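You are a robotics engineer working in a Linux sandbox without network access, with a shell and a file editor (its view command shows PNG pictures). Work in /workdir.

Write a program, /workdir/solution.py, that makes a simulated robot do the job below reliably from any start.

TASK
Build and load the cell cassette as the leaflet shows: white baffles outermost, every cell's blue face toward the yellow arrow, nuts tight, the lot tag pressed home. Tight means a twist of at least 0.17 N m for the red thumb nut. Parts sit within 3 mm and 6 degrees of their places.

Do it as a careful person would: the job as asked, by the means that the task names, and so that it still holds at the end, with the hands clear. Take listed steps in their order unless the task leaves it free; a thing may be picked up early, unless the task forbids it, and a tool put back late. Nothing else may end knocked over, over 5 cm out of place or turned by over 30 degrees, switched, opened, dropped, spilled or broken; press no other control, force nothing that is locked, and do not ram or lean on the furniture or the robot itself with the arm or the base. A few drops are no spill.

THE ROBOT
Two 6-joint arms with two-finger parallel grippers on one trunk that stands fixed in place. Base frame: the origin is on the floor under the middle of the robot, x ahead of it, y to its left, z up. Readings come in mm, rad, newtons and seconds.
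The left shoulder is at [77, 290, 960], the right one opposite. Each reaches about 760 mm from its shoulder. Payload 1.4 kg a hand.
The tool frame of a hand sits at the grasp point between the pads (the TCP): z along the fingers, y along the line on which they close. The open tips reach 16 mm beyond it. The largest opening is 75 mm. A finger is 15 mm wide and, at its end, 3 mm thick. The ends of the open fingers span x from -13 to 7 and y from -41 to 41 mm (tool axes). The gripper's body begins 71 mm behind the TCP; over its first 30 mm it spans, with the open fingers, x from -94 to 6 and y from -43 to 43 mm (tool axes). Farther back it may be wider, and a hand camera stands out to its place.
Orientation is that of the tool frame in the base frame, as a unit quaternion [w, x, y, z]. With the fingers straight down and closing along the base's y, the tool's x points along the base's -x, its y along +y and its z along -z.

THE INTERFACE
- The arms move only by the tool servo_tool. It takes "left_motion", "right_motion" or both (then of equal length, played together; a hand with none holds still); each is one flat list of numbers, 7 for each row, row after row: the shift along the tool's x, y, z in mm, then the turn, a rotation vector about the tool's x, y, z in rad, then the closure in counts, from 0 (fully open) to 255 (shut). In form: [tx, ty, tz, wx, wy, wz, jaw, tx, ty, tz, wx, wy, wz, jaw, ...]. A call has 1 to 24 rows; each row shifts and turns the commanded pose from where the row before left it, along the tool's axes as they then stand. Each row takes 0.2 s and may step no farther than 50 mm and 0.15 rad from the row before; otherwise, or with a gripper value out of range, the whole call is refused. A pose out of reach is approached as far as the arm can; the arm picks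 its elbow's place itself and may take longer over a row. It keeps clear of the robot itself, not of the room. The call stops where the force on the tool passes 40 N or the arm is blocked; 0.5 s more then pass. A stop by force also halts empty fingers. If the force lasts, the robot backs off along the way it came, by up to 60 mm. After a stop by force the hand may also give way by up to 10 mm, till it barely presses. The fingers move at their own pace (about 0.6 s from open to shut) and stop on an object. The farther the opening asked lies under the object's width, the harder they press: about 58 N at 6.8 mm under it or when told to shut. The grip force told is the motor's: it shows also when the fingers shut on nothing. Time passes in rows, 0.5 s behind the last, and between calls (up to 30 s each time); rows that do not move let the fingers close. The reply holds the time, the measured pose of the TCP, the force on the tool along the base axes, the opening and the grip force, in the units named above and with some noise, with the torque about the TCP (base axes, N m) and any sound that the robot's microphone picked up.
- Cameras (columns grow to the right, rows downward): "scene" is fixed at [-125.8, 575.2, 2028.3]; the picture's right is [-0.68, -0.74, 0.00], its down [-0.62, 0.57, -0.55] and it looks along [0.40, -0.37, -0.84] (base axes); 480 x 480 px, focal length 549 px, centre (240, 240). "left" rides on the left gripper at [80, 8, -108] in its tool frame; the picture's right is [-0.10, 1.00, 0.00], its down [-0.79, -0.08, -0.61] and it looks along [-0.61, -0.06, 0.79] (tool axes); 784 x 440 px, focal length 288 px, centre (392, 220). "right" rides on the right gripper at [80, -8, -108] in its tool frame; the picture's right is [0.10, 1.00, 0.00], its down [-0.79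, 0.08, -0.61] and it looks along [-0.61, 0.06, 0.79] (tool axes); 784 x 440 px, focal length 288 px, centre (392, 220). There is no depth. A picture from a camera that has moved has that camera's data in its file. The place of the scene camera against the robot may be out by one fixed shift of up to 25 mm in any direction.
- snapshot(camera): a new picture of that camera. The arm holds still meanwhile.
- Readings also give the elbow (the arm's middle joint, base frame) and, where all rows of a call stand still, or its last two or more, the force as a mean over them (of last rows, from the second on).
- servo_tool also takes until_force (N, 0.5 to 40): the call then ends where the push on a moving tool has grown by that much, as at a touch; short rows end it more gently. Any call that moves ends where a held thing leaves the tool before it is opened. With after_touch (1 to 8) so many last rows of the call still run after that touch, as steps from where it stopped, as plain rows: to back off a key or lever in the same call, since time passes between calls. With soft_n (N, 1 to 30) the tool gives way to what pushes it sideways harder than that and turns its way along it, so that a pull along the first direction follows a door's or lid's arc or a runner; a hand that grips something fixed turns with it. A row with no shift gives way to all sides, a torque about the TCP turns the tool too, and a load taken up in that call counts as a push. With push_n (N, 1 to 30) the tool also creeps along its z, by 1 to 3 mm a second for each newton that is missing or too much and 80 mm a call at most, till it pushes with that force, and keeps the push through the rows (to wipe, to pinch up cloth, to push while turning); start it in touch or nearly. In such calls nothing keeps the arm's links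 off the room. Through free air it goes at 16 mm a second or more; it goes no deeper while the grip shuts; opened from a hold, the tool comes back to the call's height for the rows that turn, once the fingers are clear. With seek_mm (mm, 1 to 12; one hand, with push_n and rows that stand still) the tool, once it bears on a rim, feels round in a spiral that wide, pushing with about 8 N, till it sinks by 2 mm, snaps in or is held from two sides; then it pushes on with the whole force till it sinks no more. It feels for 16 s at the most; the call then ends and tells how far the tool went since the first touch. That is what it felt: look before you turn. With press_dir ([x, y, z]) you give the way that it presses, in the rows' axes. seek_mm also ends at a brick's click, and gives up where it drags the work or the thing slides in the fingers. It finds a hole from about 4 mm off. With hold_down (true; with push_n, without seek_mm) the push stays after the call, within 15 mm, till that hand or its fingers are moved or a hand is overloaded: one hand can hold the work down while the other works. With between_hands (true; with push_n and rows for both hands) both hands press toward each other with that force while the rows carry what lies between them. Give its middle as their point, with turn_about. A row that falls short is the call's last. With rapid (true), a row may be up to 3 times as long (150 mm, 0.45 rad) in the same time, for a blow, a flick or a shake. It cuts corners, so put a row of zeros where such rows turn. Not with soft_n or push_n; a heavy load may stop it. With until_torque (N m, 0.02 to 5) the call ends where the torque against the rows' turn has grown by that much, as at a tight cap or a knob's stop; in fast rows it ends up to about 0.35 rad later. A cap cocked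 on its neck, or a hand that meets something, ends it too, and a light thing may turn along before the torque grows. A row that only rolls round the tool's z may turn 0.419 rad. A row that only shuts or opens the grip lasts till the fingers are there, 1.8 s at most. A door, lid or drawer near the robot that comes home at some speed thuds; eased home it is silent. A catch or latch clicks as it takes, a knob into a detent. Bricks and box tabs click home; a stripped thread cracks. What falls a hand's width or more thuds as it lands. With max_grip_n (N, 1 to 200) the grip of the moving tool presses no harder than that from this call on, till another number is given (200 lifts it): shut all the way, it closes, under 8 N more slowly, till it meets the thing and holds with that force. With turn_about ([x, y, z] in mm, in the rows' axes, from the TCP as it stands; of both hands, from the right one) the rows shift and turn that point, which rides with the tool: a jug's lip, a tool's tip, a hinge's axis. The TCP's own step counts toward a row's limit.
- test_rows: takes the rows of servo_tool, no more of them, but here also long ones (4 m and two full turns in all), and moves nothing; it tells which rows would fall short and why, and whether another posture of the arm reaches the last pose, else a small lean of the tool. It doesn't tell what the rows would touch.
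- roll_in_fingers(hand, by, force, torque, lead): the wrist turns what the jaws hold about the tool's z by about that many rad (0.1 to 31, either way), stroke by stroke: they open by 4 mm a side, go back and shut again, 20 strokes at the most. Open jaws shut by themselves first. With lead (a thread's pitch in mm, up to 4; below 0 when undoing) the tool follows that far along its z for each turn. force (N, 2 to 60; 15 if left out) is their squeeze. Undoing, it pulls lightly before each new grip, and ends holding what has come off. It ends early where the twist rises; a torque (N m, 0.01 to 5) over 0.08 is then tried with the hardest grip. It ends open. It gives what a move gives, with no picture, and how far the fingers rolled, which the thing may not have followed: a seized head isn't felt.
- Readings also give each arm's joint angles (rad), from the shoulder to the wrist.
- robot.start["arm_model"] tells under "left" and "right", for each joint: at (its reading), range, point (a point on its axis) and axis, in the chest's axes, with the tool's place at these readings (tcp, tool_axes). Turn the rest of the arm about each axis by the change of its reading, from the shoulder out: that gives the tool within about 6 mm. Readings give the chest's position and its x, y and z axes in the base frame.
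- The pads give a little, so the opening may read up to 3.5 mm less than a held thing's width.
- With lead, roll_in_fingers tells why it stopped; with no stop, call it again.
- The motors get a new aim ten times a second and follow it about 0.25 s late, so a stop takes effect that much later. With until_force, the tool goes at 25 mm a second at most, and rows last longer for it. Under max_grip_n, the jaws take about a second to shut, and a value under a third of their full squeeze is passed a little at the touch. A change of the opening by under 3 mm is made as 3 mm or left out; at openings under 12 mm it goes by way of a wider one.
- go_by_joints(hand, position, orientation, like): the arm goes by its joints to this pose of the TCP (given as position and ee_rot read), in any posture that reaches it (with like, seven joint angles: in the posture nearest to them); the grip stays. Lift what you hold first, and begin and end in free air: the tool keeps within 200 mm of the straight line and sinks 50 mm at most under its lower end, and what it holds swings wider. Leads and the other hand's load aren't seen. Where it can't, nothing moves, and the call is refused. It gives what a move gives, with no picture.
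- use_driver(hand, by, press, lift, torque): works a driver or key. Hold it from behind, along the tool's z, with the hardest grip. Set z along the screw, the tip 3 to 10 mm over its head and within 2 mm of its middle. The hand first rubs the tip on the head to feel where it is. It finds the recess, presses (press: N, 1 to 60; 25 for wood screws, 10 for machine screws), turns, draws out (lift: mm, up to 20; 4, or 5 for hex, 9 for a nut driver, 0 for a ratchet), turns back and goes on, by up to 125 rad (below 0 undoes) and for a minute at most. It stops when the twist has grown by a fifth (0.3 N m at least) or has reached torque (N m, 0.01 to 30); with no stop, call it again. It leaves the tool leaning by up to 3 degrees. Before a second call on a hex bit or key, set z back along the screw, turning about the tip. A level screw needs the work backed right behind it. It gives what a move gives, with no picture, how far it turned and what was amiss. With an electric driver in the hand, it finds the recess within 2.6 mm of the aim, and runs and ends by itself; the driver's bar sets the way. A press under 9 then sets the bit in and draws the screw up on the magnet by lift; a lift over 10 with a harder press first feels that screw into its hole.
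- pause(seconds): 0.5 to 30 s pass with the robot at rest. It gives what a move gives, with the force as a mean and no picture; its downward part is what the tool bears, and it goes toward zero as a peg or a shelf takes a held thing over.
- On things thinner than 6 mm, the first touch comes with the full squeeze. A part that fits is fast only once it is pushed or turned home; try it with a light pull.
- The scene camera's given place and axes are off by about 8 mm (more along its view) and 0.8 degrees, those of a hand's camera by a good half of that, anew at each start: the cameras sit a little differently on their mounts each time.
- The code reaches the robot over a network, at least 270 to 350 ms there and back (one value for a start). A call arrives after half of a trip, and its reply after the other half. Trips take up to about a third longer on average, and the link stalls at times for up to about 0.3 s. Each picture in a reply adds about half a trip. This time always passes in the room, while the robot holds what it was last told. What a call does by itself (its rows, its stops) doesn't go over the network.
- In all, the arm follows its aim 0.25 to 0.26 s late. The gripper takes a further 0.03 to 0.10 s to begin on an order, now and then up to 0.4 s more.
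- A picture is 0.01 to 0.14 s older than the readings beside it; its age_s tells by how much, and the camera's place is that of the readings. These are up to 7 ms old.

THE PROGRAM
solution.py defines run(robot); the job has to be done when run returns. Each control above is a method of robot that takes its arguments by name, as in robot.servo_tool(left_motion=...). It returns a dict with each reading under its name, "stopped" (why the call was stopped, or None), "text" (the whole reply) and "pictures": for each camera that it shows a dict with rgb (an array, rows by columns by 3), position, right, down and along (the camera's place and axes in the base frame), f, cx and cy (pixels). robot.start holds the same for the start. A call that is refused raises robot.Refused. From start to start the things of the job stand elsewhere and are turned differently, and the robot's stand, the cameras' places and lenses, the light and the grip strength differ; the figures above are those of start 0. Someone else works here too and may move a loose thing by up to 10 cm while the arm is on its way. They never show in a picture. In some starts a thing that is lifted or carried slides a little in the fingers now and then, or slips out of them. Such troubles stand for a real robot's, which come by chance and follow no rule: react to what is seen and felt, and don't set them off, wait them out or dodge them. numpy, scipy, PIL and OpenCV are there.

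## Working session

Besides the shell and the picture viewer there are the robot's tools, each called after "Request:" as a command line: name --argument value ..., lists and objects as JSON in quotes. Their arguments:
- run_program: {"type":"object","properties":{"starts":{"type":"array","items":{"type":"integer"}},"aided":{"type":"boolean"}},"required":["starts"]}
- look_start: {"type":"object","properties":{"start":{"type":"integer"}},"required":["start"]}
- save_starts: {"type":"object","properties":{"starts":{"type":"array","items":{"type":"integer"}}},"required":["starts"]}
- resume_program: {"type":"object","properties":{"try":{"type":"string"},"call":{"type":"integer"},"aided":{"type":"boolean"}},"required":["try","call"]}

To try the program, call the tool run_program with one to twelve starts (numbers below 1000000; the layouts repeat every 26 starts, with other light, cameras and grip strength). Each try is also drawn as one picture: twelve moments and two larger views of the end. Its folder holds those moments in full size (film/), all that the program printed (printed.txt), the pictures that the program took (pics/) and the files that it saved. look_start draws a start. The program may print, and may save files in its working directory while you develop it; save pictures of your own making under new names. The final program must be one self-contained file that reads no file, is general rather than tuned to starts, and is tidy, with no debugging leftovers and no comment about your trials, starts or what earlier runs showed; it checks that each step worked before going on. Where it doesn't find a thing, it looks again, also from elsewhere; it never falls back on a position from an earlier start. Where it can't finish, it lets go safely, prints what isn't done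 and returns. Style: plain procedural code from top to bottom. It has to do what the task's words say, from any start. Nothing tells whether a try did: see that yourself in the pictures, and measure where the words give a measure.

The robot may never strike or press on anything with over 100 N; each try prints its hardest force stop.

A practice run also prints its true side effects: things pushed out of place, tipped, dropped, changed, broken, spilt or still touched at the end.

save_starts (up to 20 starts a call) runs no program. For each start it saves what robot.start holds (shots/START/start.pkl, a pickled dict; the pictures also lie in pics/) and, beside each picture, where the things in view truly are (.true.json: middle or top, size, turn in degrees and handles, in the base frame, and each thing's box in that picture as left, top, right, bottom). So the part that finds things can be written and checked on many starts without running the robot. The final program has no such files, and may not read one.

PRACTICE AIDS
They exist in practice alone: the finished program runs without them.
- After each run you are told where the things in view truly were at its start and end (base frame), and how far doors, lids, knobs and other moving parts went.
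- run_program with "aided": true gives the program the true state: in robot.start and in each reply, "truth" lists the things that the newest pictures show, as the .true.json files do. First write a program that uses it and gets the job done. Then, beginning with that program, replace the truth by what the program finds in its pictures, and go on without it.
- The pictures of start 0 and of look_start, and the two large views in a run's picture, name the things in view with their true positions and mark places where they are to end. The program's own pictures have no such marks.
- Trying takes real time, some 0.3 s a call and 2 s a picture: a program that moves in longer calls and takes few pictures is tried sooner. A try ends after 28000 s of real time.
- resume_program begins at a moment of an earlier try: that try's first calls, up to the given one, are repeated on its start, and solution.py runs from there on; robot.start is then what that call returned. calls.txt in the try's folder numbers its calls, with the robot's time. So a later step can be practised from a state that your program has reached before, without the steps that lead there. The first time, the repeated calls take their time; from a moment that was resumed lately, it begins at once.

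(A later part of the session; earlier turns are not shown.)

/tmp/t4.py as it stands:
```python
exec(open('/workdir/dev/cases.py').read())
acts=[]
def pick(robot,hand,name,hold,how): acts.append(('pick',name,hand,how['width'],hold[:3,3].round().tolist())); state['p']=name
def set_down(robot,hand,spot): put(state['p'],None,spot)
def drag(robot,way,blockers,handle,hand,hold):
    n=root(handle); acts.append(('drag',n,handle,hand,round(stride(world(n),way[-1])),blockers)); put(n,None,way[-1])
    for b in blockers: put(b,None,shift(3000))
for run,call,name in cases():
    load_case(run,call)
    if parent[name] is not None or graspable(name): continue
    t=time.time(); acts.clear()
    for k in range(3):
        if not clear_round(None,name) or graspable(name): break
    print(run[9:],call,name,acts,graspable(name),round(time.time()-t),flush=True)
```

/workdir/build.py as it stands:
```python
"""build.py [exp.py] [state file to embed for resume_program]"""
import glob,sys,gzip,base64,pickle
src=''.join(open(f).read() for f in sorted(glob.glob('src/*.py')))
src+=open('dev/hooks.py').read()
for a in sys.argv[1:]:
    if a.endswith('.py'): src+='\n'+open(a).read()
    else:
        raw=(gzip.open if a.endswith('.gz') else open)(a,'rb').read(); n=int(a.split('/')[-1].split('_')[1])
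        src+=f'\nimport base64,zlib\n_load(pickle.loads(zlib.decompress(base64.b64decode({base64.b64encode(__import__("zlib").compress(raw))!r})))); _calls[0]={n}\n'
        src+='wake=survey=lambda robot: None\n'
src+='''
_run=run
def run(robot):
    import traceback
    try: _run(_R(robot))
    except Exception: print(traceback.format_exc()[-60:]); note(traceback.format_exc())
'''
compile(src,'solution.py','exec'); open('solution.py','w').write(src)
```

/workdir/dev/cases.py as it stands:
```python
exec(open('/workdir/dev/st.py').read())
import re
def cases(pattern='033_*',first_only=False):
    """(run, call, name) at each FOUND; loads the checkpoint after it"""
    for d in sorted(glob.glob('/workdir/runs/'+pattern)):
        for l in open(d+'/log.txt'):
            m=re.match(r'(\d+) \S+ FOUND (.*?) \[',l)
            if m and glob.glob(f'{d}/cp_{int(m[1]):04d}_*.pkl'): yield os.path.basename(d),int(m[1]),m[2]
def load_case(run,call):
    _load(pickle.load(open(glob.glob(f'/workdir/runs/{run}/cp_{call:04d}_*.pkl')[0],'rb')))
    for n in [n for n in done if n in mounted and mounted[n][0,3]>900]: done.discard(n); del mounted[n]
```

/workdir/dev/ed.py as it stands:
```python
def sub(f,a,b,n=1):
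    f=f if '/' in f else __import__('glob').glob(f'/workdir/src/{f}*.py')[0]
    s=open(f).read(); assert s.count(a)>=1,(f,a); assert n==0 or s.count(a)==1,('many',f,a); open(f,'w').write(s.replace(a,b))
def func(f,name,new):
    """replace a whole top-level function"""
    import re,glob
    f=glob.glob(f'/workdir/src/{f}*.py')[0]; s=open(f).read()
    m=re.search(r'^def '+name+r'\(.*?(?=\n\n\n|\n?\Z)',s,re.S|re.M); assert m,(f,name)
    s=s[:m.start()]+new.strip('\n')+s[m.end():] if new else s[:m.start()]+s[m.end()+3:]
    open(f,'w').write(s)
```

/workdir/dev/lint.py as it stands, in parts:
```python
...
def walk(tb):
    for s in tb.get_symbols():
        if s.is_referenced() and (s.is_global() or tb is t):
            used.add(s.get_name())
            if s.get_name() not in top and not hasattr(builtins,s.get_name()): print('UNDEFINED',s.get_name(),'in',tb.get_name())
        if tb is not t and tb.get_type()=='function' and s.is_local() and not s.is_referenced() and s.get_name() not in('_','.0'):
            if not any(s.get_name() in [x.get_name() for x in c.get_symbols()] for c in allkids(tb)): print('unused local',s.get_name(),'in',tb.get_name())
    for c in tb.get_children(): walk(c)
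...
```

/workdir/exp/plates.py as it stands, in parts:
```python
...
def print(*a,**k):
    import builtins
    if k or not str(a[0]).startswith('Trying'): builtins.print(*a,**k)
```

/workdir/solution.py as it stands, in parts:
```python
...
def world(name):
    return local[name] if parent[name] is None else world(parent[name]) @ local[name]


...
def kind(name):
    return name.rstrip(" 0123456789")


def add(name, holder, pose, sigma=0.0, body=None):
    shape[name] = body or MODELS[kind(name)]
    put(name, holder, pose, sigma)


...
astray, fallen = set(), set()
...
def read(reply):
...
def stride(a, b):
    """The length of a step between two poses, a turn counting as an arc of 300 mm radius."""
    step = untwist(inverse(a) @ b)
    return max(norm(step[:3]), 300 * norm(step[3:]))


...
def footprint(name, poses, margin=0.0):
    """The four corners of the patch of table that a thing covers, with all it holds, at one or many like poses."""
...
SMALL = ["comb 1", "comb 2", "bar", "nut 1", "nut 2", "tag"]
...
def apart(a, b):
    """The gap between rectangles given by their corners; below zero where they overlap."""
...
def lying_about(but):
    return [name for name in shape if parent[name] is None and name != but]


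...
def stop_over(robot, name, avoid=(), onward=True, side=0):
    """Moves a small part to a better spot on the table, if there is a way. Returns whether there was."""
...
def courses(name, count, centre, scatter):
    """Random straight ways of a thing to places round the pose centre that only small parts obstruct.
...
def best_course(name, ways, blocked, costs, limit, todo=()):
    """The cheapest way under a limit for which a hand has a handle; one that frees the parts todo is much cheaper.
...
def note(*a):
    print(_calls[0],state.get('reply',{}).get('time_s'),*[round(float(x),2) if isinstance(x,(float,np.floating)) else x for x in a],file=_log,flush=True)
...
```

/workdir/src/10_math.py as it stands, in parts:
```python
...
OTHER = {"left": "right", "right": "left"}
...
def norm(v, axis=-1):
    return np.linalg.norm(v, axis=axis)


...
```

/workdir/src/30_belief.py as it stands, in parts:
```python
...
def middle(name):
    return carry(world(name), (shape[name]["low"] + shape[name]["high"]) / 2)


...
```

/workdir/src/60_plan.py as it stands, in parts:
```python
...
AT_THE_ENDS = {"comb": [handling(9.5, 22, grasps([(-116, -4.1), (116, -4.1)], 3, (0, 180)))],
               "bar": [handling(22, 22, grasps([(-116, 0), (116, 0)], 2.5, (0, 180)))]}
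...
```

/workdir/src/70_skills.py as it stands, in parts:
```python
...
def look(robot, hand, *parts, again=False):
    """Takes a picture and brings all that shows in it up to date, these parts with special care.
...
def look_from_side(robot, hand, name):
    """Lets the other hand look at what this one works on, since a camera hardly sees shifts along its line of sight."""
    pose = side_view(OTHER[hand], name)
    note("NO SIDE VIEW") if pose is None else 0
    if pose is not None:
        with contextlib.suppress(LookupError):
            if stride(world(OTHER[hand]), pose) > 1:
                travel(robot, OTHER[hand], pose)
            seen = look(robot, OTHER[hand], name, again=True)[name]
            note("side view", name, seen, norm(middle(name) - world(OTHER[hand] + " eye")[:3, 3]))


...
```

```bash
cd /workdir; export OMP_NUM_THREADS=1 OPENBLAS_NUM_THREADS=1; cat > /tmp/e4.py <<'EOF'
exec(open('/workdir/dev/ed.py').read())
func('75','clear_round','''
def plan_parting(name, patch):
    """The shift of the base or the rack that best takes it away from a patch of the table, or None."""
    pose = world(name)
    ways, blocked = courses(name, 300, pose, (70, 70, 0.3))
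    if not len(ways) or apart(0.1 * patch + 0.9 * patch.mean(0), footprint(name, pose)) < -25:
        return None
    gained = np.minimum(apart(patch, footprint(name, ways[:, -1])), 50) - apart(patch, footprint(name, pose))
    far = np.array([stride(pose, goal) for goal in ways[:, -1]])
    return best_course(name, ways, blocked, far / 40 - gained / 10, -1)[1]


def clear_round(robot, name):
    """Moves the nearest neighbour away from a fallen part that is hemmed in. Returns whether there was a way."""
    patch, surroundings = (footprint(name, world(name), margin) for margin in (0, 90))
    gaps = {other: apart(patch, footprint(other, world(other))) for other in lying_about(name)}
    for other in sorted((other for other in gaps if gaps[other] < 30), key=gaps.get):
        course = other in ("base", "rack") and plan_parting(other, patch)
        if course:
            drag(robot, *course)
        if course or other in SMALL and stop_over(robot, other, [surroundings], False, 0, AT_THE_ENDS.get(kind(other), ())):
            note("CLEARED", name, other)
            astray.add(name)
            return True
    return False
''')
EOF
python /tmp/e4.py; cat > final.py <<'EOF'
"""final.py: solution.py from src without the development calls"""
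import ast,glob,sys
src=''.join(open(f).read() for f in sorted(glob.glob('/workdir/src/*.py')))
lines=src.split('\n'); drop=set()
for n in ast.walk(ast.parse(src)):
    if isinstance(n,ast.Expr):
        v=n.value.body if isinstance(n.value,ast.IfExp) else n.value
        if isinstance(v,ast.Call) and getattr(v.func,'id','') in ('note','trace','checkpoint'): drop|=set(range(n.lineno-1,n.end_lineno))
out='\n'.join(l for i,l in enumerate(lines) if i not in drop)
compile(out,'solution.py','exec'); open(sys.argv[1] if sys.argv[1:] else '/workdir/solution.py','w').write(out)
EOF
python final.py /tmp/clean.py; wc /tmp/clean.py; cat dev/lint.py | head -40; awk 'length>130' /tmp/clean.py | wc -l; timeout 300 python /tmp/t4.py | cut -c1-150 | awk '{print $(NF-1)}' | sort | uniq -c
```

```text
  2947  17942 136879 /tmp/clean.py
import ast,sys,builtins,symtable
src=open(sys.argv[1] if len(sys.argv)>1 else '/workdir/solution.py').read()
t=symtable.symtable(src,'s','exec')
top={s.get_name() for s in t.get_symbols() if s.is_assigned() or s.is_imported() or s.is_namespace()}
used=set()
def walk(tb):
    for s in tb.get_symbols():
        if s.is_referenced() and (s.is_global() or tb is t):
            used.add(s.get_name())
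            if s.get_name() not in top and not hasattr(builtins,s.get_name()): print('UNDEFINED',s.get_name(),'in',tb.get_name())
        if tb is not t and tb.get_type()=='function' and s.is_local() and not s.is_referenced() and s.get_name() not in('_','.0'):
            if not any(s.get_name() in [x.get_name() for x in c.get_symbols()] for c in allkids(tb)): print('unused local',s.get_name(),'in',tb.get_name())
    for c in tb.get_children(): walk(c)
def allkids(tb):
    for c in tb.get_children():
        yield c; yield from allkids(c)
walk(t)
print('unused top:',sorted(top-used))
4
      8 False
     13 True
```

```bash
cd /workdir; python dev/lint.py /tmp/clean.py; awk 'length>124 {print FILENAME": "FNR": "length}' /tmp/clean.py | wc -l; cat ps.sh; cat lg.sh
```

```text
unused local x in circle
unused local y in circle
unused local z in circle
unused local radius in circle
unused local y0 in teeth
unused local y1 in teeth
unused local z0 in teeth
unused local z1 in teeth
unused local end in teeth
unused local bevel in teeth
unused local r in genexpr
unused local k in finger_model
unused local name in family
unused local k in add_hand
unused local edge in thinned
unused local probe in thinned
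unused local arms in fit
unused local centre in half_turns
unused local sample in locate
unused local step in between
unused local step in densified
unused local progress in follow
unused local hand in obstacles
unused local ignored in obstacles
unused local arch in arched_ways
unused local scatter in near_lookout
unused local feet in place_leaflet
unused local floor in grasps
unused local floor in plate_makeshifts
unused local special in plate_makeshifts
unused local thick in plate_makeshifts
unused local turns in seats
unused local taken in seats
unused local hand in ease
unused local tools in ease
unused local tool in stand_off
unused local along in plan
unused local room in best_stroke
unused local but in lying_about
unused local leg in plan_stopover
unused local low in plan_handover
unused local high in plan_handover
unused local crowding in plan_handover
unused local start in choose
unused local seen in look_from_side
unused local level in jiggle
unused local name in nearness
unused local poses in nearness
unused local cost in plan_rake
unused local name in best_handle
unused local way in best_handle
unused top: ['_', 'axis', 'run']
14
#!/bin/bash
# ps.sh layouts... : plansim on two cores
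export OMP_NUM_THREADS=1 OPENBLAS_NUM_THREADS=1
for s in "$@"; do ls -d runs/*_start$s | while read d; do ls $d/cp_*survey.pkl >/dev/null 2>&1 && basename $d; done | tail -1; done | xargs -P2 -n1 timeout 400 python dev/plansim.py 2>&1 | sed -E 's/ \([-0-9, ]+\)->\([-0-9, ]+\)( \||$)/,/g; s/ by (base|rack|end plate [12]) (left|right)//g; s/aside //g; s/DRAG //g; s/\([-0-9, ]+\)->/>/g' | cut -c1-${W:-420}
#!/bin/bash
# lg.sh run [from] [to]: log without fit/find lines
awk -v a=${2:-0} -v b=${3:-99999} '$1>=a && $1<=b' runs/$1/log.txt | grep -v -e ' fit ' -e ' find ' | sed -E 's/ +/ /g; s/\[ /[/g; s/np.int64//g' | cut -c1-${W:-150}
```

```bash
cd /workdir; cat > dev/unused.py <<'EOF'
import ast,sys
t=ast.parse(open(sys.argv[1]).read())
for f in ast.walk(t):
    if isinstance(f,ast.FunctionDef):
        st={n.id for n in ast.walk(f) if isinstance(n,ast.Name) and isinstance(n.ctx,ast.Store)}|{a.arg for a in f.args.args}
        ld={n.id for n in ast.walk(f) if isinstance(n,ast.Name) and isinstance(n.ctx,ast.Load)}
        if st-ld-{'_'}: print(f.name,st-ld-{'_'})
EOF
python dev/unused.py /tmp/clean.py; cat > /tmp/e5.py <<'EOF'
exec(open('/workdir/dev/ed.py').read())
sub('70','''            seen = look(robot, OTHER[hand], name, again=True)[name]
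            note("side view", name, seen, norm(middle(name) - world(OTHER[hand] + " eye")[:3, 3]))''','''            look(robot, OTHER[hand], name, again=True)
            note("side view", name, norm(middle(name) - world(OTHER[hand] + " eye")[:3, 3]))''')
EOF
python /tmp/e5.py; rm -rf src_034; cp -r src src_034; find runs -name 'ov_*.jpg' -delete; find runs -name 'st_*.gz' -delete; rm -rf runs/033_*/pics runs/033_*/film; du -sh runs; export OMP_NUM_THREADS=1 OPENBLAS_NUM_THREADS=1; timeout 500 ./ps.sh 0 5 9 14; python build.py
```

```text
look_from_side {'seen'}
411M	runs
029_start0 OK 32 s: tag, rack >(478, -242, -5) [5] | rack >(520, -235, 1) [14]
028_start5 OK 38 s: nut 1, nut 2, bar, base >(406, -23, -100) [2] | comb 1,
015_start9 OK 39 s: tag, nut 1, comb 1, nut 2, rack >(466, -209, -22) [5] | rack >(522, -261, 16) [14]
029_start14 OK 58 s: bar (411, -70, -92) | Hl | RAKED tag (659, 145, 165) {'left': 'bar'} | RAKED tag (572, 96, 165) {'left': 'bar'} | Hr->(537, -528, -1) | comb 2, nut 1, nut 2, base >(485, -43, 81) [2] | comb 2, rack >(517, -368, 20) [6]
```

Request:
run_program --starts '[104,105,106,107,108,109,110,111,112,113,114,115]' --aided false

```text
start 104: the program ran to its end; ended at 483 s after 138 calls; force stops 0; side effects: none; picture: runs/034_start104/film.png
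truly, at the start (base frame, mm): cassette base middle [483.0, 70.0, 790.0], turned -96.0 degrees; end plate middle [465.0, 427.0, 781.0], turned -92.0 degrees; side comb middle [423.0, 285.0, 747.0], turned 8.0 degrees; end plate middle [463.0, 373.0, 781.0], turned -92.0 degrees; side comb middle [532.0, 502.0, 747.0], turned -168.0 degrees; baffle plate middle [587.0, -232.0, 780.0], turned -89.0 degrees; half-cut solar cell middle [433.0, -236.0, 780.0], turned -89.0 degrees; half-cut solar cell middle [455.0, -235.0, 780.0], turned -89.0 degrees; half-cut solar cell middle [477.0, -235.0, 780.0], turned -89.0 degrees; half-cut solar cell middle [499.0, -234.0, 780.0], turned -89.0 degrees; half-cut solar cell middle [521.0, -234.0, 780.0], turned -89.0 degrees; half-cut solar cell middle [543.0, -233.0, 780.0], turned -89.0 degrees; half-cut solar cell middle [565.0, -233.0, 780.0], turned -89.0 degrees; baffle plate middle [609.0, -232.0, 780.0], turned -89.0 degrees; locking bar middle [285.0, -7.0, 745.0], turned -87.0 degrees; red thumb nut middle [323.0, -318.0, 747.0], turned -87.0 degrees
truly, at the end (base frame, mm): cassette base middle [397.0, 54.0, 790.0], turned -110.0 degrees; end plate middle [465.0, 427.0, 781.0], turned -92.0 degrees; side comb middle [423.0, 285.0, 747.0], turned 8.0 degrees; end plate middle [463.0, 373.0, 781.0], turned -92.0 degrees; side comb middle [532.0, 502.0, 747.0], turned -168.0 degrees; baffle plate middle [587.0, -232.0, 780.0], turned -89.0 degrees; half-cut solar cell middle [433.0, -236.0, 780.0], turned -89.0 degrees; half-cut solar cell middle [455.0, -235.0, 780.0], turned -89.0 degrees; half-cut solar cell middle [477.0, -235.0, 780.0], turned -89.0 degrees; half-cut solar cell middle [499.0, -234.0, 780.0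], turned -89.0 degrees; half-cut solar cell middle [521.0, -234.0, 780.0], turned -89.0 degrees; half-cut solar cell middle [543.0, -233.0, 780.0], turned -89.0 degrees; half-cut solar cell middle [565.0, -233.0, 780.0], turned -89.0 degrees; baffle plate middle [609.0, -232.0, 780.0], turned -89.0 degrees; locking bar middle [396.0, 564.0, 745.0], turned 7.0 degrees; red thumb nut middle [323.0, -318.0, 747.0], turned -87.0 degrees
Trying again: tag is not where it was
Trying again: out of reach
Giving up: no way to mount tag
Not done: tag, end plate 1, end plate 2, comb 1, comb 2, baffle 1, baffle 2, cell 1, cell 2, cell 3, cell 4, cell 5, cell 6, cell 7, bar, nut 1, nut 2

start 105: the program ran to its end; ended at 2340 s after 1026 calls; force stops 0; side effects: none; picture: runs/034_start105/film.png
truly, at the start (base frame, mm): cassette base middle [460.0, -27.0, 790.0], turned -88.0 degrees; end plate middle [486.0, 321.0, 781.0], turned -85.0 degrees; side comb middle [433.0, 149.0, 747.0], turned 3.0 degrees; end plate middle [491.0, 268.0, 781.0], turned -85.0 degrees; side comb middle [468.0, 203.0, 747.0], turned -3.0 degrees; baffle plate middle [551.0, -284.0, 780.0], turned -83.0 degrees; half-cut solar cell middle [398.0, -303.0, 780.0], turned -83.0 degrees; half-cut solar cell middle [420.0, -300.0, 780.0], turned -83.0 degrees; half-cut solar cell middle [442.0, -298.0, 780.0], turned -83.0 degrees; half-cut solar cell middle [464.0, -295.0, 780.0], turned -83.0 degrees; half-cut solar cell middle [486.0, -292.0, 780.0], turned -83.0 degrees; half-cut solar cell middle [507.0, -289.0, 780.0], turned -83.0 degrees; half-cut solar cell middle [529.0, -286.0, 780.0], turned -83.0 degrees; baffle plate middle [573.0, -281.0, 780.0], turned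 -83.0 degrees; locking bar middle [308.0, -42.0, 745.0], turned -92.0 degrees; red thumb nut middle [321.0, -206.0, 747.0], turned -70.0 degrees
truly, at the end (base frame, mm): cassette base middle [459.0, -28.0, 790.0], turned -89.0 degrees; end plate middle [456.0, 74.0, 783.0], turned -89.0 degrees; side comb middle [525.0, -38.0, 801.0], turned 92.0 degrees; end plate middle [462.0, -155.0, 783.0], turned -88.0 degrees; side comb middle [392.0, -42.0, 801.0], turned -88.0 degrees; baffle plate middle [461.0, -129.0, 782.0], turned 2.0 degrees; half-cut solar cell middle [458.0, -18.0, 782.0], turned -179.0 degrees; half-cut solar cell middle [461.0, -84.0, 782.0], turned -179.0 degrees; half-cut solar cell middle [461.0, -107.0, 782.0], turned -178.0 degrees; half-cut solar cell middle [459.0, -40.0, 782.0], turned -178.0 degrees; half-cut solar cell middle [459.0, -62.0, 782.0], turned -178.0 degrees; half-cut solar cell middle [458.0, 3.0, 782.0], turned -178.0 degrees; half-cut solar cell middle [457.0, 25.0, 782.0], turned -179.0 degrees; baffle plate middle [457.0, 48.0, 782.0], turned 2.0 degrees; locking bar middle [459.0, -40.0, 821.0], turned -88.0 degrees; red thumb nut middle [462.0, -155.0, 833.0], turned 97.0 degrees
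Trying again: nut 2 is not where it was
The cassette is built and loaded.

start 106: the program ran to its end; ended at 2578 s after 1102 calls; force stops 0; side effects: none; picture: runs/034_start106/film.png
truly, at the start (base frame, mm): cassette base middle [498.0, 40.0, 790.0], turned 96.0 degrees; end plate middle [532.0, 411.0, 781.0], turned -86.0 degrees; side comb middle [551.0, 242.0, 747.0], turned -171.0 degrees; end plate middle [536.0, 357.0, 781.0], turned -86.0 degrees; side comb middle [510.0, 299.0, 747.0], turned 0.0 degrees; baffle plate middle [596.0, -237.0, 780.0], turned -86.0 degrees; half-cut solar cell middle [442.0, -247.0, 780.0], turned -86.0 degrees; half-cut solar cell middle [464.0, -245.0, 780.0], turned -86.0 degrees; half-cut solar cell middle [486.0, -244.0, 780.0], turned -86.0 degrees; half-cut solar cell middle [508.0, -243.0, 780.0], turned -86.0 degrees; half-cut solar cell middle [530.0, -241.0, 780.0], turned -86.0 degrees; half-cut solar cell middle [552.0, -240.0, 780.0], turned -86.0 degrees; half-cut solar cell middle [574.0, -238.0, 780.0], turned -86.0 degrees; baffle plate middle [618.0, -235.0, 780.0], turned -86.0 degrees; locking bar middle [351.0, 130.0, 745.0], turned -91.0 degrees; red thumb nut middle [383.0, -175.0, 747.0], turned 92.0 degrees
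truly, at the end (base frame, mm): cassette base middle [407.0, -3.0, 790.0], turned 83.0 degrees; end plate middle [394.0, -104.0, 783.0], turned -97.0 degrees; side comb middle [475.0, 2.0, 801.0], turned 83.0 degrees; end plate middle [423.0, 123.0, 783.0], turned -97.0 degrees; side comb middle [342.0, 19.0, 801.0], turned -97.0 degrees; baffle plate middle [396.0, -77.0, 782.0], turned 173.0 degrees; half-cut solar cell middle [411.0, 32.0, 782.0], turned -7.0 degrees; half-cut solar cell middle [403.0, -34.0, 782.0], turned -7.0 degrees; half-cut solar cell middle [409.0, 10.0, 782.0], turned -7.0 degrees; half-cut solar cell middle [399.0, -55.0, 782.0], turned -7.0 degrees; half-cut solar cell middle [413.0, 54.0, 782.0], turned -7.0 degrees; half-cut solar cell middle [405.0, -12.0, 782.0], turned -7.0 degrees; half-cut solar cell middle [415.0, 75.0, 782.0], turned -7.0 degrees; baffle plate middle [420.0, 97.0, 782.0], turned -7.0 degrees; locking bar middle [408.0, 10.0, 821.0], turned -97.0 degrees; red thumb nut middle [394.0, -103.0, 833.0], turned -121.0 degrees
Trying again: bar is not where it was
The cassette is built and loaded.

start 107: the program ran to its end; ended at 2477 s after 1060 calls; force stops 0; side effects: none; picture: runs/034_start107/film.png
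truly, at the start (base frame, mm): cassette base middle [470.0, 71.0, 790.0], turned -80.0 degrees; end plate middle [619.0, 489.0, 781.0], turned -92.0 degrees; side comb middle [510.0, 291.0, 747.0], turned 1.0 degrees; end plate middle [617.0, 435.0, 781.0], turned -92.0 degrees; side comb middle [574.0, 355.0, 747.0], turned 6.0 degrees; baffle plate middle [603.0, -219.0, 780.0], turned -98.0 degrees; half-cut solar cell middle [451.0, -198.0, 780.0], turned -98.0 degrees; half-cut solar cell middle [473.0, -201.0, 780.0], turned -98.0 degrees; half-cut solar cell middle [494.0, -204.0, 780.0], turned -98.0 degrees; half-cut solar cell middle [516.0, -207.0, 780.0], turned -98.0 degrees; half-cut solar cell middle [538.0, -210.0, 780.0], turned -98.0 degrees; half-cut solar cell middle [560.0, -213.0, 780.0], turned -98.0 degrees; half-cut solar cell middle [582.0, -216.0, 780.0], turned -98.0 degrees; baffle plate middle [625.0, -222.0, 780.0], turned -98.0 degrees; locking bar middle [317.0, 347.0, 745.0], turned -85.0 degrees; red thumb nut middle [369.0, -268.0, 747.0], turned -137.0 degrees
truly, at the end (base frame, mm): cassette base middle [470.0, 70.0, 790.0], turned -80.0 degrees; end plate middle [493.0, -55.0, 783.0], turned -80.0 degrees; side comb middle [407.0, 46.0, 801.0], turned -80.0 degrees; end plate middle [453.0, 170.0, 783.0], turned -80.0 degrees; side comb middle [538.0, 70.0, 801.0], turned 100.0 degrees; baffle plate middle [488.0, -29.0, 782.0], turned -170.0 degrees; half-cut solar cell middle [460.0, 123.0, 782.0], turned -170.0 degrees; half-cut solar cell middle [479.0, 14.0, 782.0], turned -169.0 degrees; half-cut solar cell middle [469.0, 79.0, 782.0], turned -170.0 degrees; half-cut solar cell middle [464.0, 101.0, 782.0],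 turned -170.0 degrees; half-cut solar cell middle [476.0, 36.0, 782.0], turned -170.0 degrees; half-cut solar cell middle [483.0, -8.0, 782.0], turned -170.0 degrees; half-cut solar cell middle [471.0, 58.0, 782.0], turned -170.0 degrees; baffle plate middle [459.0, 144.0, 782.0], turned -170.0 degrees; locking bar middle [472.0, 57.0, 821.0], turned 100.0 degrees; red thumb nut middle [452.0, 169.0, 833.0], turned -14.0 degrees
Trying again: tag is not where it was
The cassette is built and loaded.

start 108: the program ran to its end; ended at 3328 s after 1419 calls; force stops 0; side effects: none; picture: runs/034_start108/film.png
truly, at the start (base frame, mm): cassette base middle [492.0, 126.0, 790.0], turned -93.0 degrees; end plate middle [512.0, 484.0, 781.0], turned -88.0 degrees; side comb middle [530.0, 313.0, 747.0], turned 0.0 degrees; end plate middle [514.0, 430.0, 781.0], turned -88.0 degrees; side comb middle [576.0, 363.0, 747.0], turned 2.0 degrees; baffle plate middle [608.0, -185.0, 780.0], turned -109.0 degrees; half-cut solar cell middle [462.0, -136.0, 780.0], turned -109.0 degrees; half-cut solar cell middle [483.0, -143.0, 780.0], turned -109.0 degrees; half-cut solar cell middle [504.0, -150.0, 780.0], turned -109.0 degrees; half-cut solar cell middle [525.0, -157.0, 780.0], turned -109.0 degrees; half-cut solar cell middle [545.0, -164.0, 780.0], turned -109.0 degrees; half-cut solar cell middle [566.0, -171.0, 780.0], turned -109.0 degrees; half-cut solar cell middle [587.0, -178.0, 780.0], turned -109.0 degrees; baffle plate middle [629.0, -192.0, 780.0], turned -109.0 degrees; locking bar middle [365.0, 133.0, 745.0], turned -91.0 degrees; red thumb nut middle [339.0, -173.0, 747.0], turned -101.0 degrees
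truly, at the end (base frame, mm): cassette base middle [423.0, 98.0, 790.0], turned -94.0 degrees; end plate middle [413.0, -29.0, 783.0], turned -94.0 degrees; side comb middle [355.0, 90.0, 801.0], turned -94.0 degrees; end plate middle [430.0, 199.0, 783.0], turned -94.0 degrees; side comb middle [488.0, 81.0, 801.0], turned 86.0 degrees; baffle plate middle [414.0, -2.0, 782.0], turned 176.0 degrees; half-cut solar cell middle [420.0, 63.0, 782.0], turned 176.0 degrees; half-cut solar cell middle [422.0, 85.0, 782.0], turned 176.0 degrees; half-cut solar cell middle [417.0, 20.0, 782.0], turned 176.0 degrees; half-cut solar cell middle [422.0, 107.0, 782.0], turned 176.0 degrees; half-cut solar cell middle [418.0, 41.0, 782.0], turned 176.0 degrees; half-cut solar cell middle [426.0, 129.0, 782.0], turned 176.0 degrees; half-cut solar cell middle [428.0, 151.0, 782.0], turned 176.0 degrees; baffle plate middle [428.0, 173.0, 782.0], turned 176.0 degrees; locking bar middle [421.0, 84.0, 821.0], turned -94.0 degrees; red thumb nut middle [413.0, -29.0, 833.0], turned -77.0 degrees
Trying again: no grip on tag
The cassette is built and loaded.

start 109: the program ran to its end; ended at 2519 s after 1088 calls; force stops 0; side effects: none; picture: runs/034_start109/film.png
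truly, at the start (base frame, mm): cassette base middle [485.0, -8.0, 790.0], turned -80.0 degrees; end plate middle [537.0, 356.0, 781.0], turned -88.0 degrees; side comb middle [484.0, 200.0, 747.0], turned 175.0 degrees; end plate middle [539.0, 302.0, 781.0], turned -88.0 degrees; side comb middle [644.0, 475.0, 747.0], turned 171.0 degrees; baffle plate middle [535.0, -270.0, 780.0], turned -78.0 degrees; half-cut solar cell middle [384.0, -301.0, 780.0], turned -78.0 degrees; half-cut solar cell middle [406.0, -297.0, 780.0], turned -78.0 degrees; half-cut solar cell middle [427.0, -292.0, 780.0], turned -78.0 degrees; half-cut solar cell middle [449.0, -288.0, 780.0], turned -78.0 degrees; half-cut solar cell middle [470.0, -284.0, 780.0], turned -78.0 degrees; half-cut solar cell middle [492.0, -279.0, 780.0], turned -78.0 degrees; half-cut solar cell middle [513.0, -275.0, 780.0], turned -78.0 degrees; baffle plate middle [556.0, -266.0, 780.0], turned -78.0 degrees; locking bar middle [325.0, -27.0, 745.0], turned 91.0 degrees; red thumb nut middle [664.0, 38.0, 747.0], turned 108.0 degrees
truly, at the end (base frame, mm): cassette base middle [433.0, -10.0, 790.0], turned -110.0 degrees; end plate middle [389.0, -129.0, 783.0], turned -110.0 degrees; side comb middle [366.0, 2.0, 801.0], turned -110.0 degrees; end plate middle [467.0, 85.0, 783.0], turned -110.0 degrees; side comb middle [491.0, -45.0, 801.0], turned 70.0 degrees; baffle plate middle [398.0, -104.0, 782.0], turned 160.0 degrees; half-cut solar cell middle [438.0, -2.0, 782.0], turned 160.0 degrees; half-cut solar cell middle [413.0, -63.0, 782.0], turned 160.0 degrees; half-cut solar cell middle [406.0, -84.0, 782.0], turned 160.0 degrees; half-cut solar cell middle [422.0, -43.0, 782.0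], turned 160.0 degrees; half-cut solar cell middle [430.0, -23.0, 782.0], turned 160.0 degrees; half-cut solar cell middle [452.0, 40.0, 782.0], turned 160.0 degrees; half-cut solar cell middle [445.0, 19.0, 782.0], turned 160.0 degrees; baffle plate middle [458.0, 61.0, 782.0], turned -20.0 degrees; locking bar middle [428.0, -23.0, 821.0], turned 70.0 degrees; red thumb nut middle [467.0, 85.0, 833.0], turned 5.0 degrees
Trying again: stopped in row 6 (left hand): the held thing left the tool; the commanded pose is now the measured one
Trying again: stopped in row 15 (left hand): the held thing left the tool; the commanded pose is now the measured one
The cassette is built and loaded.

start 110: the program ran to its end; ended at 2049 s after 909 calls; force stops 0; side effects: none; picture: runs/034_start110/film.png
truly, at the start (base frame, mm): cassette base middle [419.0, -31.0, 790.0], turned -109.0 degrees; end plate middle [452.0, 371.0, 781.0], turned -104.0 degrees; side comb middle [408.0, 197.0, 747.0], turned -2.0 degrees; end plate middle [439.0, 318.0, 781.0], turned -104.0 degrees; side comb middle [383.0, 259.0, 747.0], turned 1.0 degrees; baffle plate middle [511.0, -294.0, 780.0], turned -78.0 degrees; half-cut solar cell middle [360.0, -327.0, 780.0], turned -78.0 degrees; half-cut solar cell middle [382.0, -323.0, 780.0], turned -78.0 degrees; half-cut solar cell middle [403.0, -318.0, 780.0], turned -78.0 degrees; half-cut solar cell middle [425.0, -313.0, 780.0], turned -78.0 degrees; half-cut solar cell middle [446.0, -308.0, 780.0], turned -78.0 degrees; half-cut solar cell middle [468.0, -304.0, 780.0], turned -78.0 degrees; half-cut solar cell middle [489.0, -299.0, 780.0], turned -78.0 degrees; baffle plate middle [532.0, -290.0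, 780.0], turned -78.0 degrees; locking bar middle [249.0, 29.0, 745.0], turned -85.0 degrees; red thumb nut middle [284.0, -234.0, 747.0], turned 176.0 degrees
truly, at the end (base frame, mm): cassette base middle [417.0, -31.0, 790.0], turned -109.0 degrees; end plate middle [449.0, 65.0, 783.0], turned -109.0 degrees; side comb middle [476.0, -64.0, 801.0], turned 71.0 degrees; end plate middle [376.0, -151.0, 783.0], turned -108.0 degrees; side comb middle [350.0, -21.0, 801.0], turned -109.0 degrees; baffle plate middle [385.0, -127.0, 782.0], turned -19.0 degrees; half-cut solar cell middle [412.0, -43.0, 782.0], turned 161.0 degrees; half-cut solar cell middle [434.0, 19.0, 782.0], turned 161.0 degrees; half-cut solar cell middle [406.0, -64.0, 782.0], turned 161.0 degrees; half-cut solar cell middle [390.0, -105.0, 782.0], turned 161.0 degrees; half-cut solar cell middle [399.0, -84.0, 782.0], turned 161.0 degrees; half-cut solar cell middle [419.0, -22.0, 782.0], turned 161.0 degrees; half-cut solar cell middle [427.0, -1.0, 782.0], turned 161.0 degrees; baffle plate middle [440.0, 41.0, 782.0], turned -18.0 degrees; locking bar middle [414.0, -43.0, 821.0], turned -109.0 degrees; red thumb nut middle [376.0, -151.0, 833.0], turned 86.0 degrees
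The cassette is built and loaded.

start 111: the program ran to its end; ended at 2519 s after 1060 calls; force stops 0; side effects: none; picture: runs/034_start111/film.png
truly, at the start (base frame, mm): cassette base middle [439.0, 101.0, 790.0], turned -84.0 degrees; end plate middle [529.0, 486.0, 781.0], turned -85.0 degrees; side comb middle [495.0, 307.0, 747.0], turned 0.0 degrees; end plate middle [534.0, 432.0, 781.0], turned -85.0 degrees; side comb middle [454.0, 350.0, 747.0], turned 1.0 degrees; baffle plate middle [567.0, -202.0, 780.0], turned -96.0 degrees; half-cut solar cell middle [414.0, -185.0, 780.0], turned -96.0 degrees; half-cut solar cell middle [435.0, -187.0, 780.0], turned -96.0 degrees; half-cut solar cell middle [457.0, -190.0, 780.0], turned -96.0 degrees; half-cut solar cell middle [479.0, -192.0, 780.0], turned -96.0 degrees; half-cut solar cell middle [501.0, -195.0, 780.0], turned -96.0 degrees; half-cut solar cell middle [523.0, -197.0, 780.0], turned -96.0 degrees; half-cut solar cell middle [545.0, -200.0, 780.0], turned -96.0 degrees; baffle plate middle [588.0, -204.0, 780.0], turned -96.0 degrees; locking bar middle [289.0, 99.0, 745.0], turned -94.0 degrees; red thumb nut middle [301.0, -208.0, 747.0], turned -78.0 degrees
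truly, at the end (base frame, mm): cassette base middle [436.0, 101.0, 790.0], turned -84.0 degrees; end plate middle [450.0, -26.0, 783.0], turned -84.0 degrees; side comb middle [371.0, 81.0, 801.0], turned -84.0 degrees; end plate middle [426.0, 202.0, 783.0], turned -84.0 degrees; side comb middle [504.0, 95.0, 801.0], turned 96.0 degrees; baffle plate middle [446.0, 0.0, 782.0], turned -174.0 degrees; half-cut solar cell middle [436.0, 110.0, 782.0], turned -174.0 degrees; half-cut solar cell middle [430.0, 154.0, 782.0], turned -174.0 degrees; half-cut solar cell middle [439.0, 66.0, 782.0], turned -174.0 degrees; half-cut solar cell middle [441.0, 44.0, 782.0], turned -174.0 degrees; half-cut solar cell middle [436.0, 88.0, 782.0], turned -174.0 degrees; half-cut solar cell middle [444.0, 22.0, 782.0], turned -174.0 degrees; half-cut solar cell middle [432.0, 131.0, 782.0], turned -174.0 degrees; baffle plate middle [428.0, 175.0, 782.0], turned -174.0 degrees; locking bar middle [438.0, 87.0, 821.0], turned -84.0 degrees; red thumb nut middle [450.0, -26.0, 833.0], turned -148.0 degrees
Trying again: tag is not where it was
Trying again: stopped in row 4 (left hand): the held thing left the tool; the commanded pose is now the measured one
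The cassette is built and loaded.

start 112: the program ran to its end; ended at 2245 s after 952 calls; force stops 0; side effects: none; picture: runs/034_start112/film.png
truly, at the start (base frame, mm): cassette base middle [487.0, 18.0, 790.0], turned 89.0 degrees; end plate middle [581.0, 435.0, 781.0], turned -108.0 degrees; side comb middle [656.0, 98.0, 747.0], turned -99.0 degrees; end plate middle [564.0, 384.0, 781.0], turned -108.0 degrees; side comb middle [526.0, 275.0, 747.0], turned -177.0 degrees; baffle plate middle [499.0, -239.0, 780.0], turned -74.0 degrees; half-cut solar cell middle [351.0, -282.0, 780.0], turned -74.0 degrees; half-cut solar cell middle [372.0, -276.0, 780.0], turned -74.0 degrees; half-cut solar cell middle [393.0, -270.0, 780.0], turned -74.0 degrees; half-cut solar cell middle [414.0, -264.0, 780.0], turned -74.0 degrees; half-cut solar cell middle [435.0, -258.0, 780.0], turned -74.0 degrees; half-cut solar cell middle [456.0, -251.0, 780.0], turned -74.0 degrees; half-cut solar cell middle [478.0, -245.0, 780.0], turned -74.0 degrees; baffle plate middle [520.0, -233.0, 780.0], turned -74.0 degrees; locking bar middle [335.0, 75.0, 745.0], turned -95.0 degrees; red thumb nut middle [636.0, -129.0, 747.0], turned -36.0 degrees
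truly, at the end (base frame, mm): cassette base middle [400.0, -5.0, 790.0], turned 89.0 degrees; end plate middle [399.0, -107.0, 783.0], turned -91.0 degrees; side comb middle [334.0, 9.0, 801.0], turned -91.0 degrees; end plate middle [402.0, 122.0, 783.0], turned -91.0 degrees; side comb middle [467.0, 7.0, 801.0], turned 89.0 degrees; baffle plate middle [399.0, -80.0, 782.0], turned -1.0 degrees; half-cut solar cell middle [398.0, -59.0, 782.0], turned -1.0 degrees; half-cut solar cell middle [399.0, -14.0, 782.0], turned -1.0 degrees; half-cut solar cell middle [400.0, 29.0, 782.0], turned -1.0 degrees; half-cut solar cell middle [400.0, 74.0, 782.0], turned -1.0 degrees; half-cut solar cell middle [400.0, 7.0, 782.0], turned -1.0 degrees; half-cut solar cell middle [399.0, -37.0, 782.0], turned -1.0 degrees; half-cut solar cell middle [402.0, 51.0, 782.0], turned -1.0 degrees; baffle plate middle [404.0, 95.0, 782.0], turned -1.0 degrees; locking bar middle [400.0, 8.0, 821.0], turned -91.0 degrees; red thumb nut middle [402.0, 122.0, 833.0], turned -73.0 degrees
Trying again: nut 1 is not where it was
The cassette is built and loaded.

start 113: the program ran to its end; ended at 2911 s after 1512 calls; force stops 0; side effects: none; picture: runs/034_start113/film.png
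truly, at the start (base frame, mm): cassette base middle [495.0, 53.0, 790.0], turned -90.0 degrees; end plate middle [631.0, 435.0, 781.0], turned -95.0 degrees; side comb middle [535.0, 235.0, 747.0], turned -4.0 degrees; end plate middle [626.0, 381.0, 781.0], turned -95.0 degrees; side comb middle [617.0, 281.0, 747.0], turned 1.0 degrees; baffle plate middle [588.0, -235.0, 780.0], turned -73.0 degrees; half-cut solar cell middle [440.0, -280.0, 780.0], turned -73.0 degrees; half-cut solar cell middle [461.0, -274.0, 780.0], turned -73.0 degrees; half-cut solar cell middle [482.0, -267.0, 780.0], turned -73.0 degrees; half-cut solar cell middle [503.0, -261.0, 780.0], turned -73.0 degrees; half-cut solar cell middle [525.0, -255.0, 780.0], turned -73.0 degrees; half-cut solar cell middle [546.0, -248.0, 780.0], turned -73.0 degrees; half-cut solar cell middle [567.0, -242.0, 780.0], turned -73.0 degrees; baffle plate middle [609.0, -229.0, 780.0], turned -73.0 degrees; locking bar middle [365.0, 97.0, 745.0], turned 97.0 degrees; red thumb nut middle [615.0, 2.0, 747.0], turned -111.0 degrees
truly, at the end (base frame, mm): cassette base middle [494.0, 53.0, 790.0], turned -91.0 degrees; end plate middle [493.0, -75.0, 783.0], turned -91.0 degrees; side comb middle [427.0, 41.0, 801.0], turned -91.0 degrees; end plate middle [495.0, 154.0, 783.0], turned -91.0 degrees; side comb middle [561.0, 40.0, 801.0], turned 89.0 degrees; baffle plate middle [492.0, -48.0, 782.0], turned 179.0 degrees; half-cut solar cell middle [496.0, 40.0, 782.0], turned 179.0 degrees; half-cut solar cell middle [494.0, -26.0, 782.0], turned 179.0 degrees; half-cut solar cell middle [496.0, 106.0, 782.0], turned 179.0 degrees; half-cut solar cell middle [496.0, 62.0, 782.0], turned 179.0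 degrees; half-cut solar cell middle [496.0, 84.0, 782.0], turned 179.0 degrees; half-cut solar cell middle [496.0, 18.0, 782.0], turned 179.0 degrees; half-cut solar cell middle [495.0, -4.0, 782.0], turned 179.0 degrees; baffle plate middle [497.0, 128.0, 782.0], turned 179.0 degrees; locking bar middle [494.0, 39.0, 821.0], turned 89.0 degrees; red thumb nut middle [495.0, 154.0, 833.0], turned -149.0 degrees
Trying again: tag is not where it was
The cassette is built and loaded.

start 114: the program ran to its end; ended at 2817 s after 1203 calls; force stops 0; side effects: none; picture: runs/034_start114/film.png
truly, at the start (base frame, mm): cassette base middle [556.0, 55.0, 790.0], turned 83.0 degrees; end plate middle [569.0, 436.0, 781.0], turned -112.0 degrees; side comb middle [498.0, 256.0, 747.0], turned 3.0 degrees; end plate middle [548.0, 386.0, 781.0], turned -112.0 degrees; side comb middle [504.0, 301.0, 747.0], turned 0.0 degrees; baffle plate middle [608.0, -194.0, 780.0], turned -76.0 degrees; half-cut solar cell middle [459.0, -231.0, 780.0], turned -76.0 degrees; half-cut solar cell middle [480.0, -226.0, 780.0], turned -76.0 degrees; half-cut solar cell middle [502.0, -221.0, 780.0], turned -76.0 degrees; half-cut solar cell middle [523.0, -215.0, 780.0], turned -76.0 degrees; half-cut solar cell middle [544.0, -210.0, 780.0], turned -76.0 degrees; half-cut solar cell middle [566.0, -205.0, 780.0], turned -76.0 degrees; half-cut solar cell middle [587.0, -199.0, 780.0], turned -76.0 degrees; baffle plate middle [630.0, -189.0, 780.0], turned -76.0 degrees; locking bar middle [363.0, -44.0, 745.0], turned -82.0 degrees; red thumb nut middle [380.0, -292.0, 747.0], turned -140.0 degrees
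truly, at the end (base frame, mm): cassette base middle [420.0, 19.0, 790.0], turned 91.0 degrees; end plate middle [421.0, -81.0, 783.0], turned -90.0 degrees; side comb middle [353.0, 32.0, 801.0], turned -89.0 degrees; end plate middle [418.0, 147.0, 783.0], turned -89.0 degrees; side comb middle [486.0, 34.0, 801.0], turned 91.0 degrees; baffle plate middle [421.0, -55.0, 782.0], turned 1.0 degrees; half-cut solar cell middle [422.0, -33.0, 782.0], turned 1.0 degrees; half-cut solar cell middle [421.0, 11.0, 782.0], turned 1.0 degrees; half-cut solar cell middle [420.0, 99.0, 782.0], turned 1.0 degrees; half-cut solar cell middle [420.0, -11.0, 782.0], turned 0.0 degrees; half-cut solar cell middle [419.0, 33.0, 782.0], turned 1.0 degrees; half-cut solar cell middle [420.0, 77.0, 782.0], turned 1.0 degrees; half-cut solar cell middle [421.0, 55.0, 782.0], turned 1.0 degrees; baffle plate middle [419.0, 120.0, 782.0], turned 1.0 degrees; locking bar middle [420.0, 32.0, 821.0], turned 91.0 degrees; red thumb nut middle [421.0, -82.0, 833.0], turned 36.0 degrees
Trying again: nut 1 is not where it was
The cassette is built and loaded.

start 115: the program ran to its end; ended at 2646 s after 1139 calls; force stops 0; side effects: none; picture: runs/034_start115/film.png
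truly, at the start (base frame, mm): cassette base middle [530.0, -63.0, 790.0], turned -76.0 degrees; end plate middle [575.0, 318.0, 781.0], turned -76.0 degrees; side comb middle [490.0, 127.0, 747.0], turned -1.0 degrees; end plate middle [589.0, 266.0, 781.0], turned -76.0 degrees; side comb middle [464.0, 199.0, 747.0], turned 3.0 degrees; baffle plate middle [576.0, -372.0, 780.0], turned -100.0 degrees; half-cut solar cell middle [424.0, -344.0, 780.0], turned -100.0 degrees; half-cut solar cell middle [446.0, -348.0, 780.0], turned -100.0 degrees; half-cut solar cell middle [467.0, -352.0, 780.0], turned -100.0 degrees; half-cut solar cell middle [489.0, -356.0, 780.0], turned -100.0 degrees; half-cut solar cell middle [511.0, -360.0, 780.0], turned -100.0 degrees; half-cut solar cell middle [532.0, -364.0, 780.0], turned -100.0 degrees; half-cut solar cell middle [554.0, -368.0, 780.0], turned -100.0 degrees; baffle plate middle [597.0, -375.0, 780.0], turned -100.0 degrees; locking bar middle [340.0, -43.0, 745.0], turned -97.0 degrees; red thumb nut middle [752.0, -265.0, 747.0], turned -24.0 degrees
truly, at the end (base frame, mm): cassette base middle [419.0, 19.0, 790.0], turned -97.0 degrees; end plate middle [403.0, -107.0, 783.0], turned -97.0 degrees; side comb middle [483.0, -2.0, 801.0], turned 83.0 degrees; end plate middle [431.0, 119.0, 783.0], turned -97.0 degrees; side comb middle [351.0, 14.0, 801.0], turned -97.0 degrees; baffle plate middle [406.0, -81.0, 782.0], turned 173.0 degrees; half-cut solar cell middle [418.0, 27.0, 782.0], turned 173.0 degrees; half-cut solar cell middle [408.0, -60.0, 782.0], turned 173.0 degrees; half-cut solar cell middle [417.0, 6.0, 782.0], turned 173.0 degrees; half-cut solar cell middle [413.0, -15.0, 782.0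], turned 173.0 degrees; half-cut solar cell middle [425.0, 71.0, 782.0], turned 173.0 degrees; half-cut solar cell middle [412.0, -38.0, 782.0], turned 173.0 degrees; half-cut solar cell middle [422.0, 50.0, 782.0], turned 173.0 degrees; baffle plate middle [427.0, 93.0, 782.0], turned 173.0 degrees; locking bar middle [416.0, 5.0, 821.0], turned 83.0 degrees; red thumb nut middle [431.0, 119.0, 833.0], turned -31.0 degrees
Trying again: out of reach
The cassette is built and loaded.
```

```bash
cd /workdir
W=170 ./lg.sh 034_start104 | grep -v -e arrive -e ' drag ' -e 'in hand' -e route -e 'at grasp' -e tooth | tail -n +18 | head -70
```

```text
48 196.6 SOUGHT tag False
57 211.9 SOUGHT tag False
61 223.6 SOUGHT tag False
65 232.7 SOUGHT tag False
67 237.4 shut 9.6
83 260.7 SOUGHT tag False
83 260.7 DRAGGED base [-5.36 2.58 0. -0.02 0.01 0.51] [-0.7 0.3 -1.48 -0.28 -0.56 0.12]
83 260.7 CHECKPOINT tag wall 554 cpu 106
86 269.9 SOUGHT tag False
88 275.9 SOUGHT tag False
90 282.4 SOUGHT tag True
90 282.4 CHECKPOINT tag wall 576 cpu 111
92 289.8 SOUGHT tag False
94 296.7 SOUGHT tag False
97 307.3 SOUGHT tag False
97 307.3 TRANSFER tag left [-141.3 -55.3 16. ] [0.13 0.53 -0.84]
99 315.6 SOUGHT tag True
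99 315.6 TROUBLE out of reach
100 320.3 CHECKPOINT tag wall 616 cpu 120
103 328.6 SOUGHT tag False
105 335.5 SOUGHT tag False
108 346.9 SOUGHT tag False
108 346.9 course base -1.14 -1.14 [393.33 38.14] -111.03 [] ('base', 'left')
110 382.7 SOUGHT tag False
113 388.1 SOUGHT tag False
115 392.8 shut 9.6
125 407.7 SOUGHT tag False
125 407.7 DRAGGED base [-4.11 -0.18 0.03 -0.02 0.01 0.46] [-1.4 0.22 0.45 0.04 -0.58 -0.32]
125 407.7 CHECKPOINT tag wall 1110 cpu 320
128 417.1 SOUGHT tag False
130 423.0 SOUGHT tag True
130 423.0 CHECKPOINT tag wall 1129 cpu 324
132 429.8 SOUGHT tag False
134 437.2 SOUGHT tag False
137 447.9 SOUGHT tag False
```

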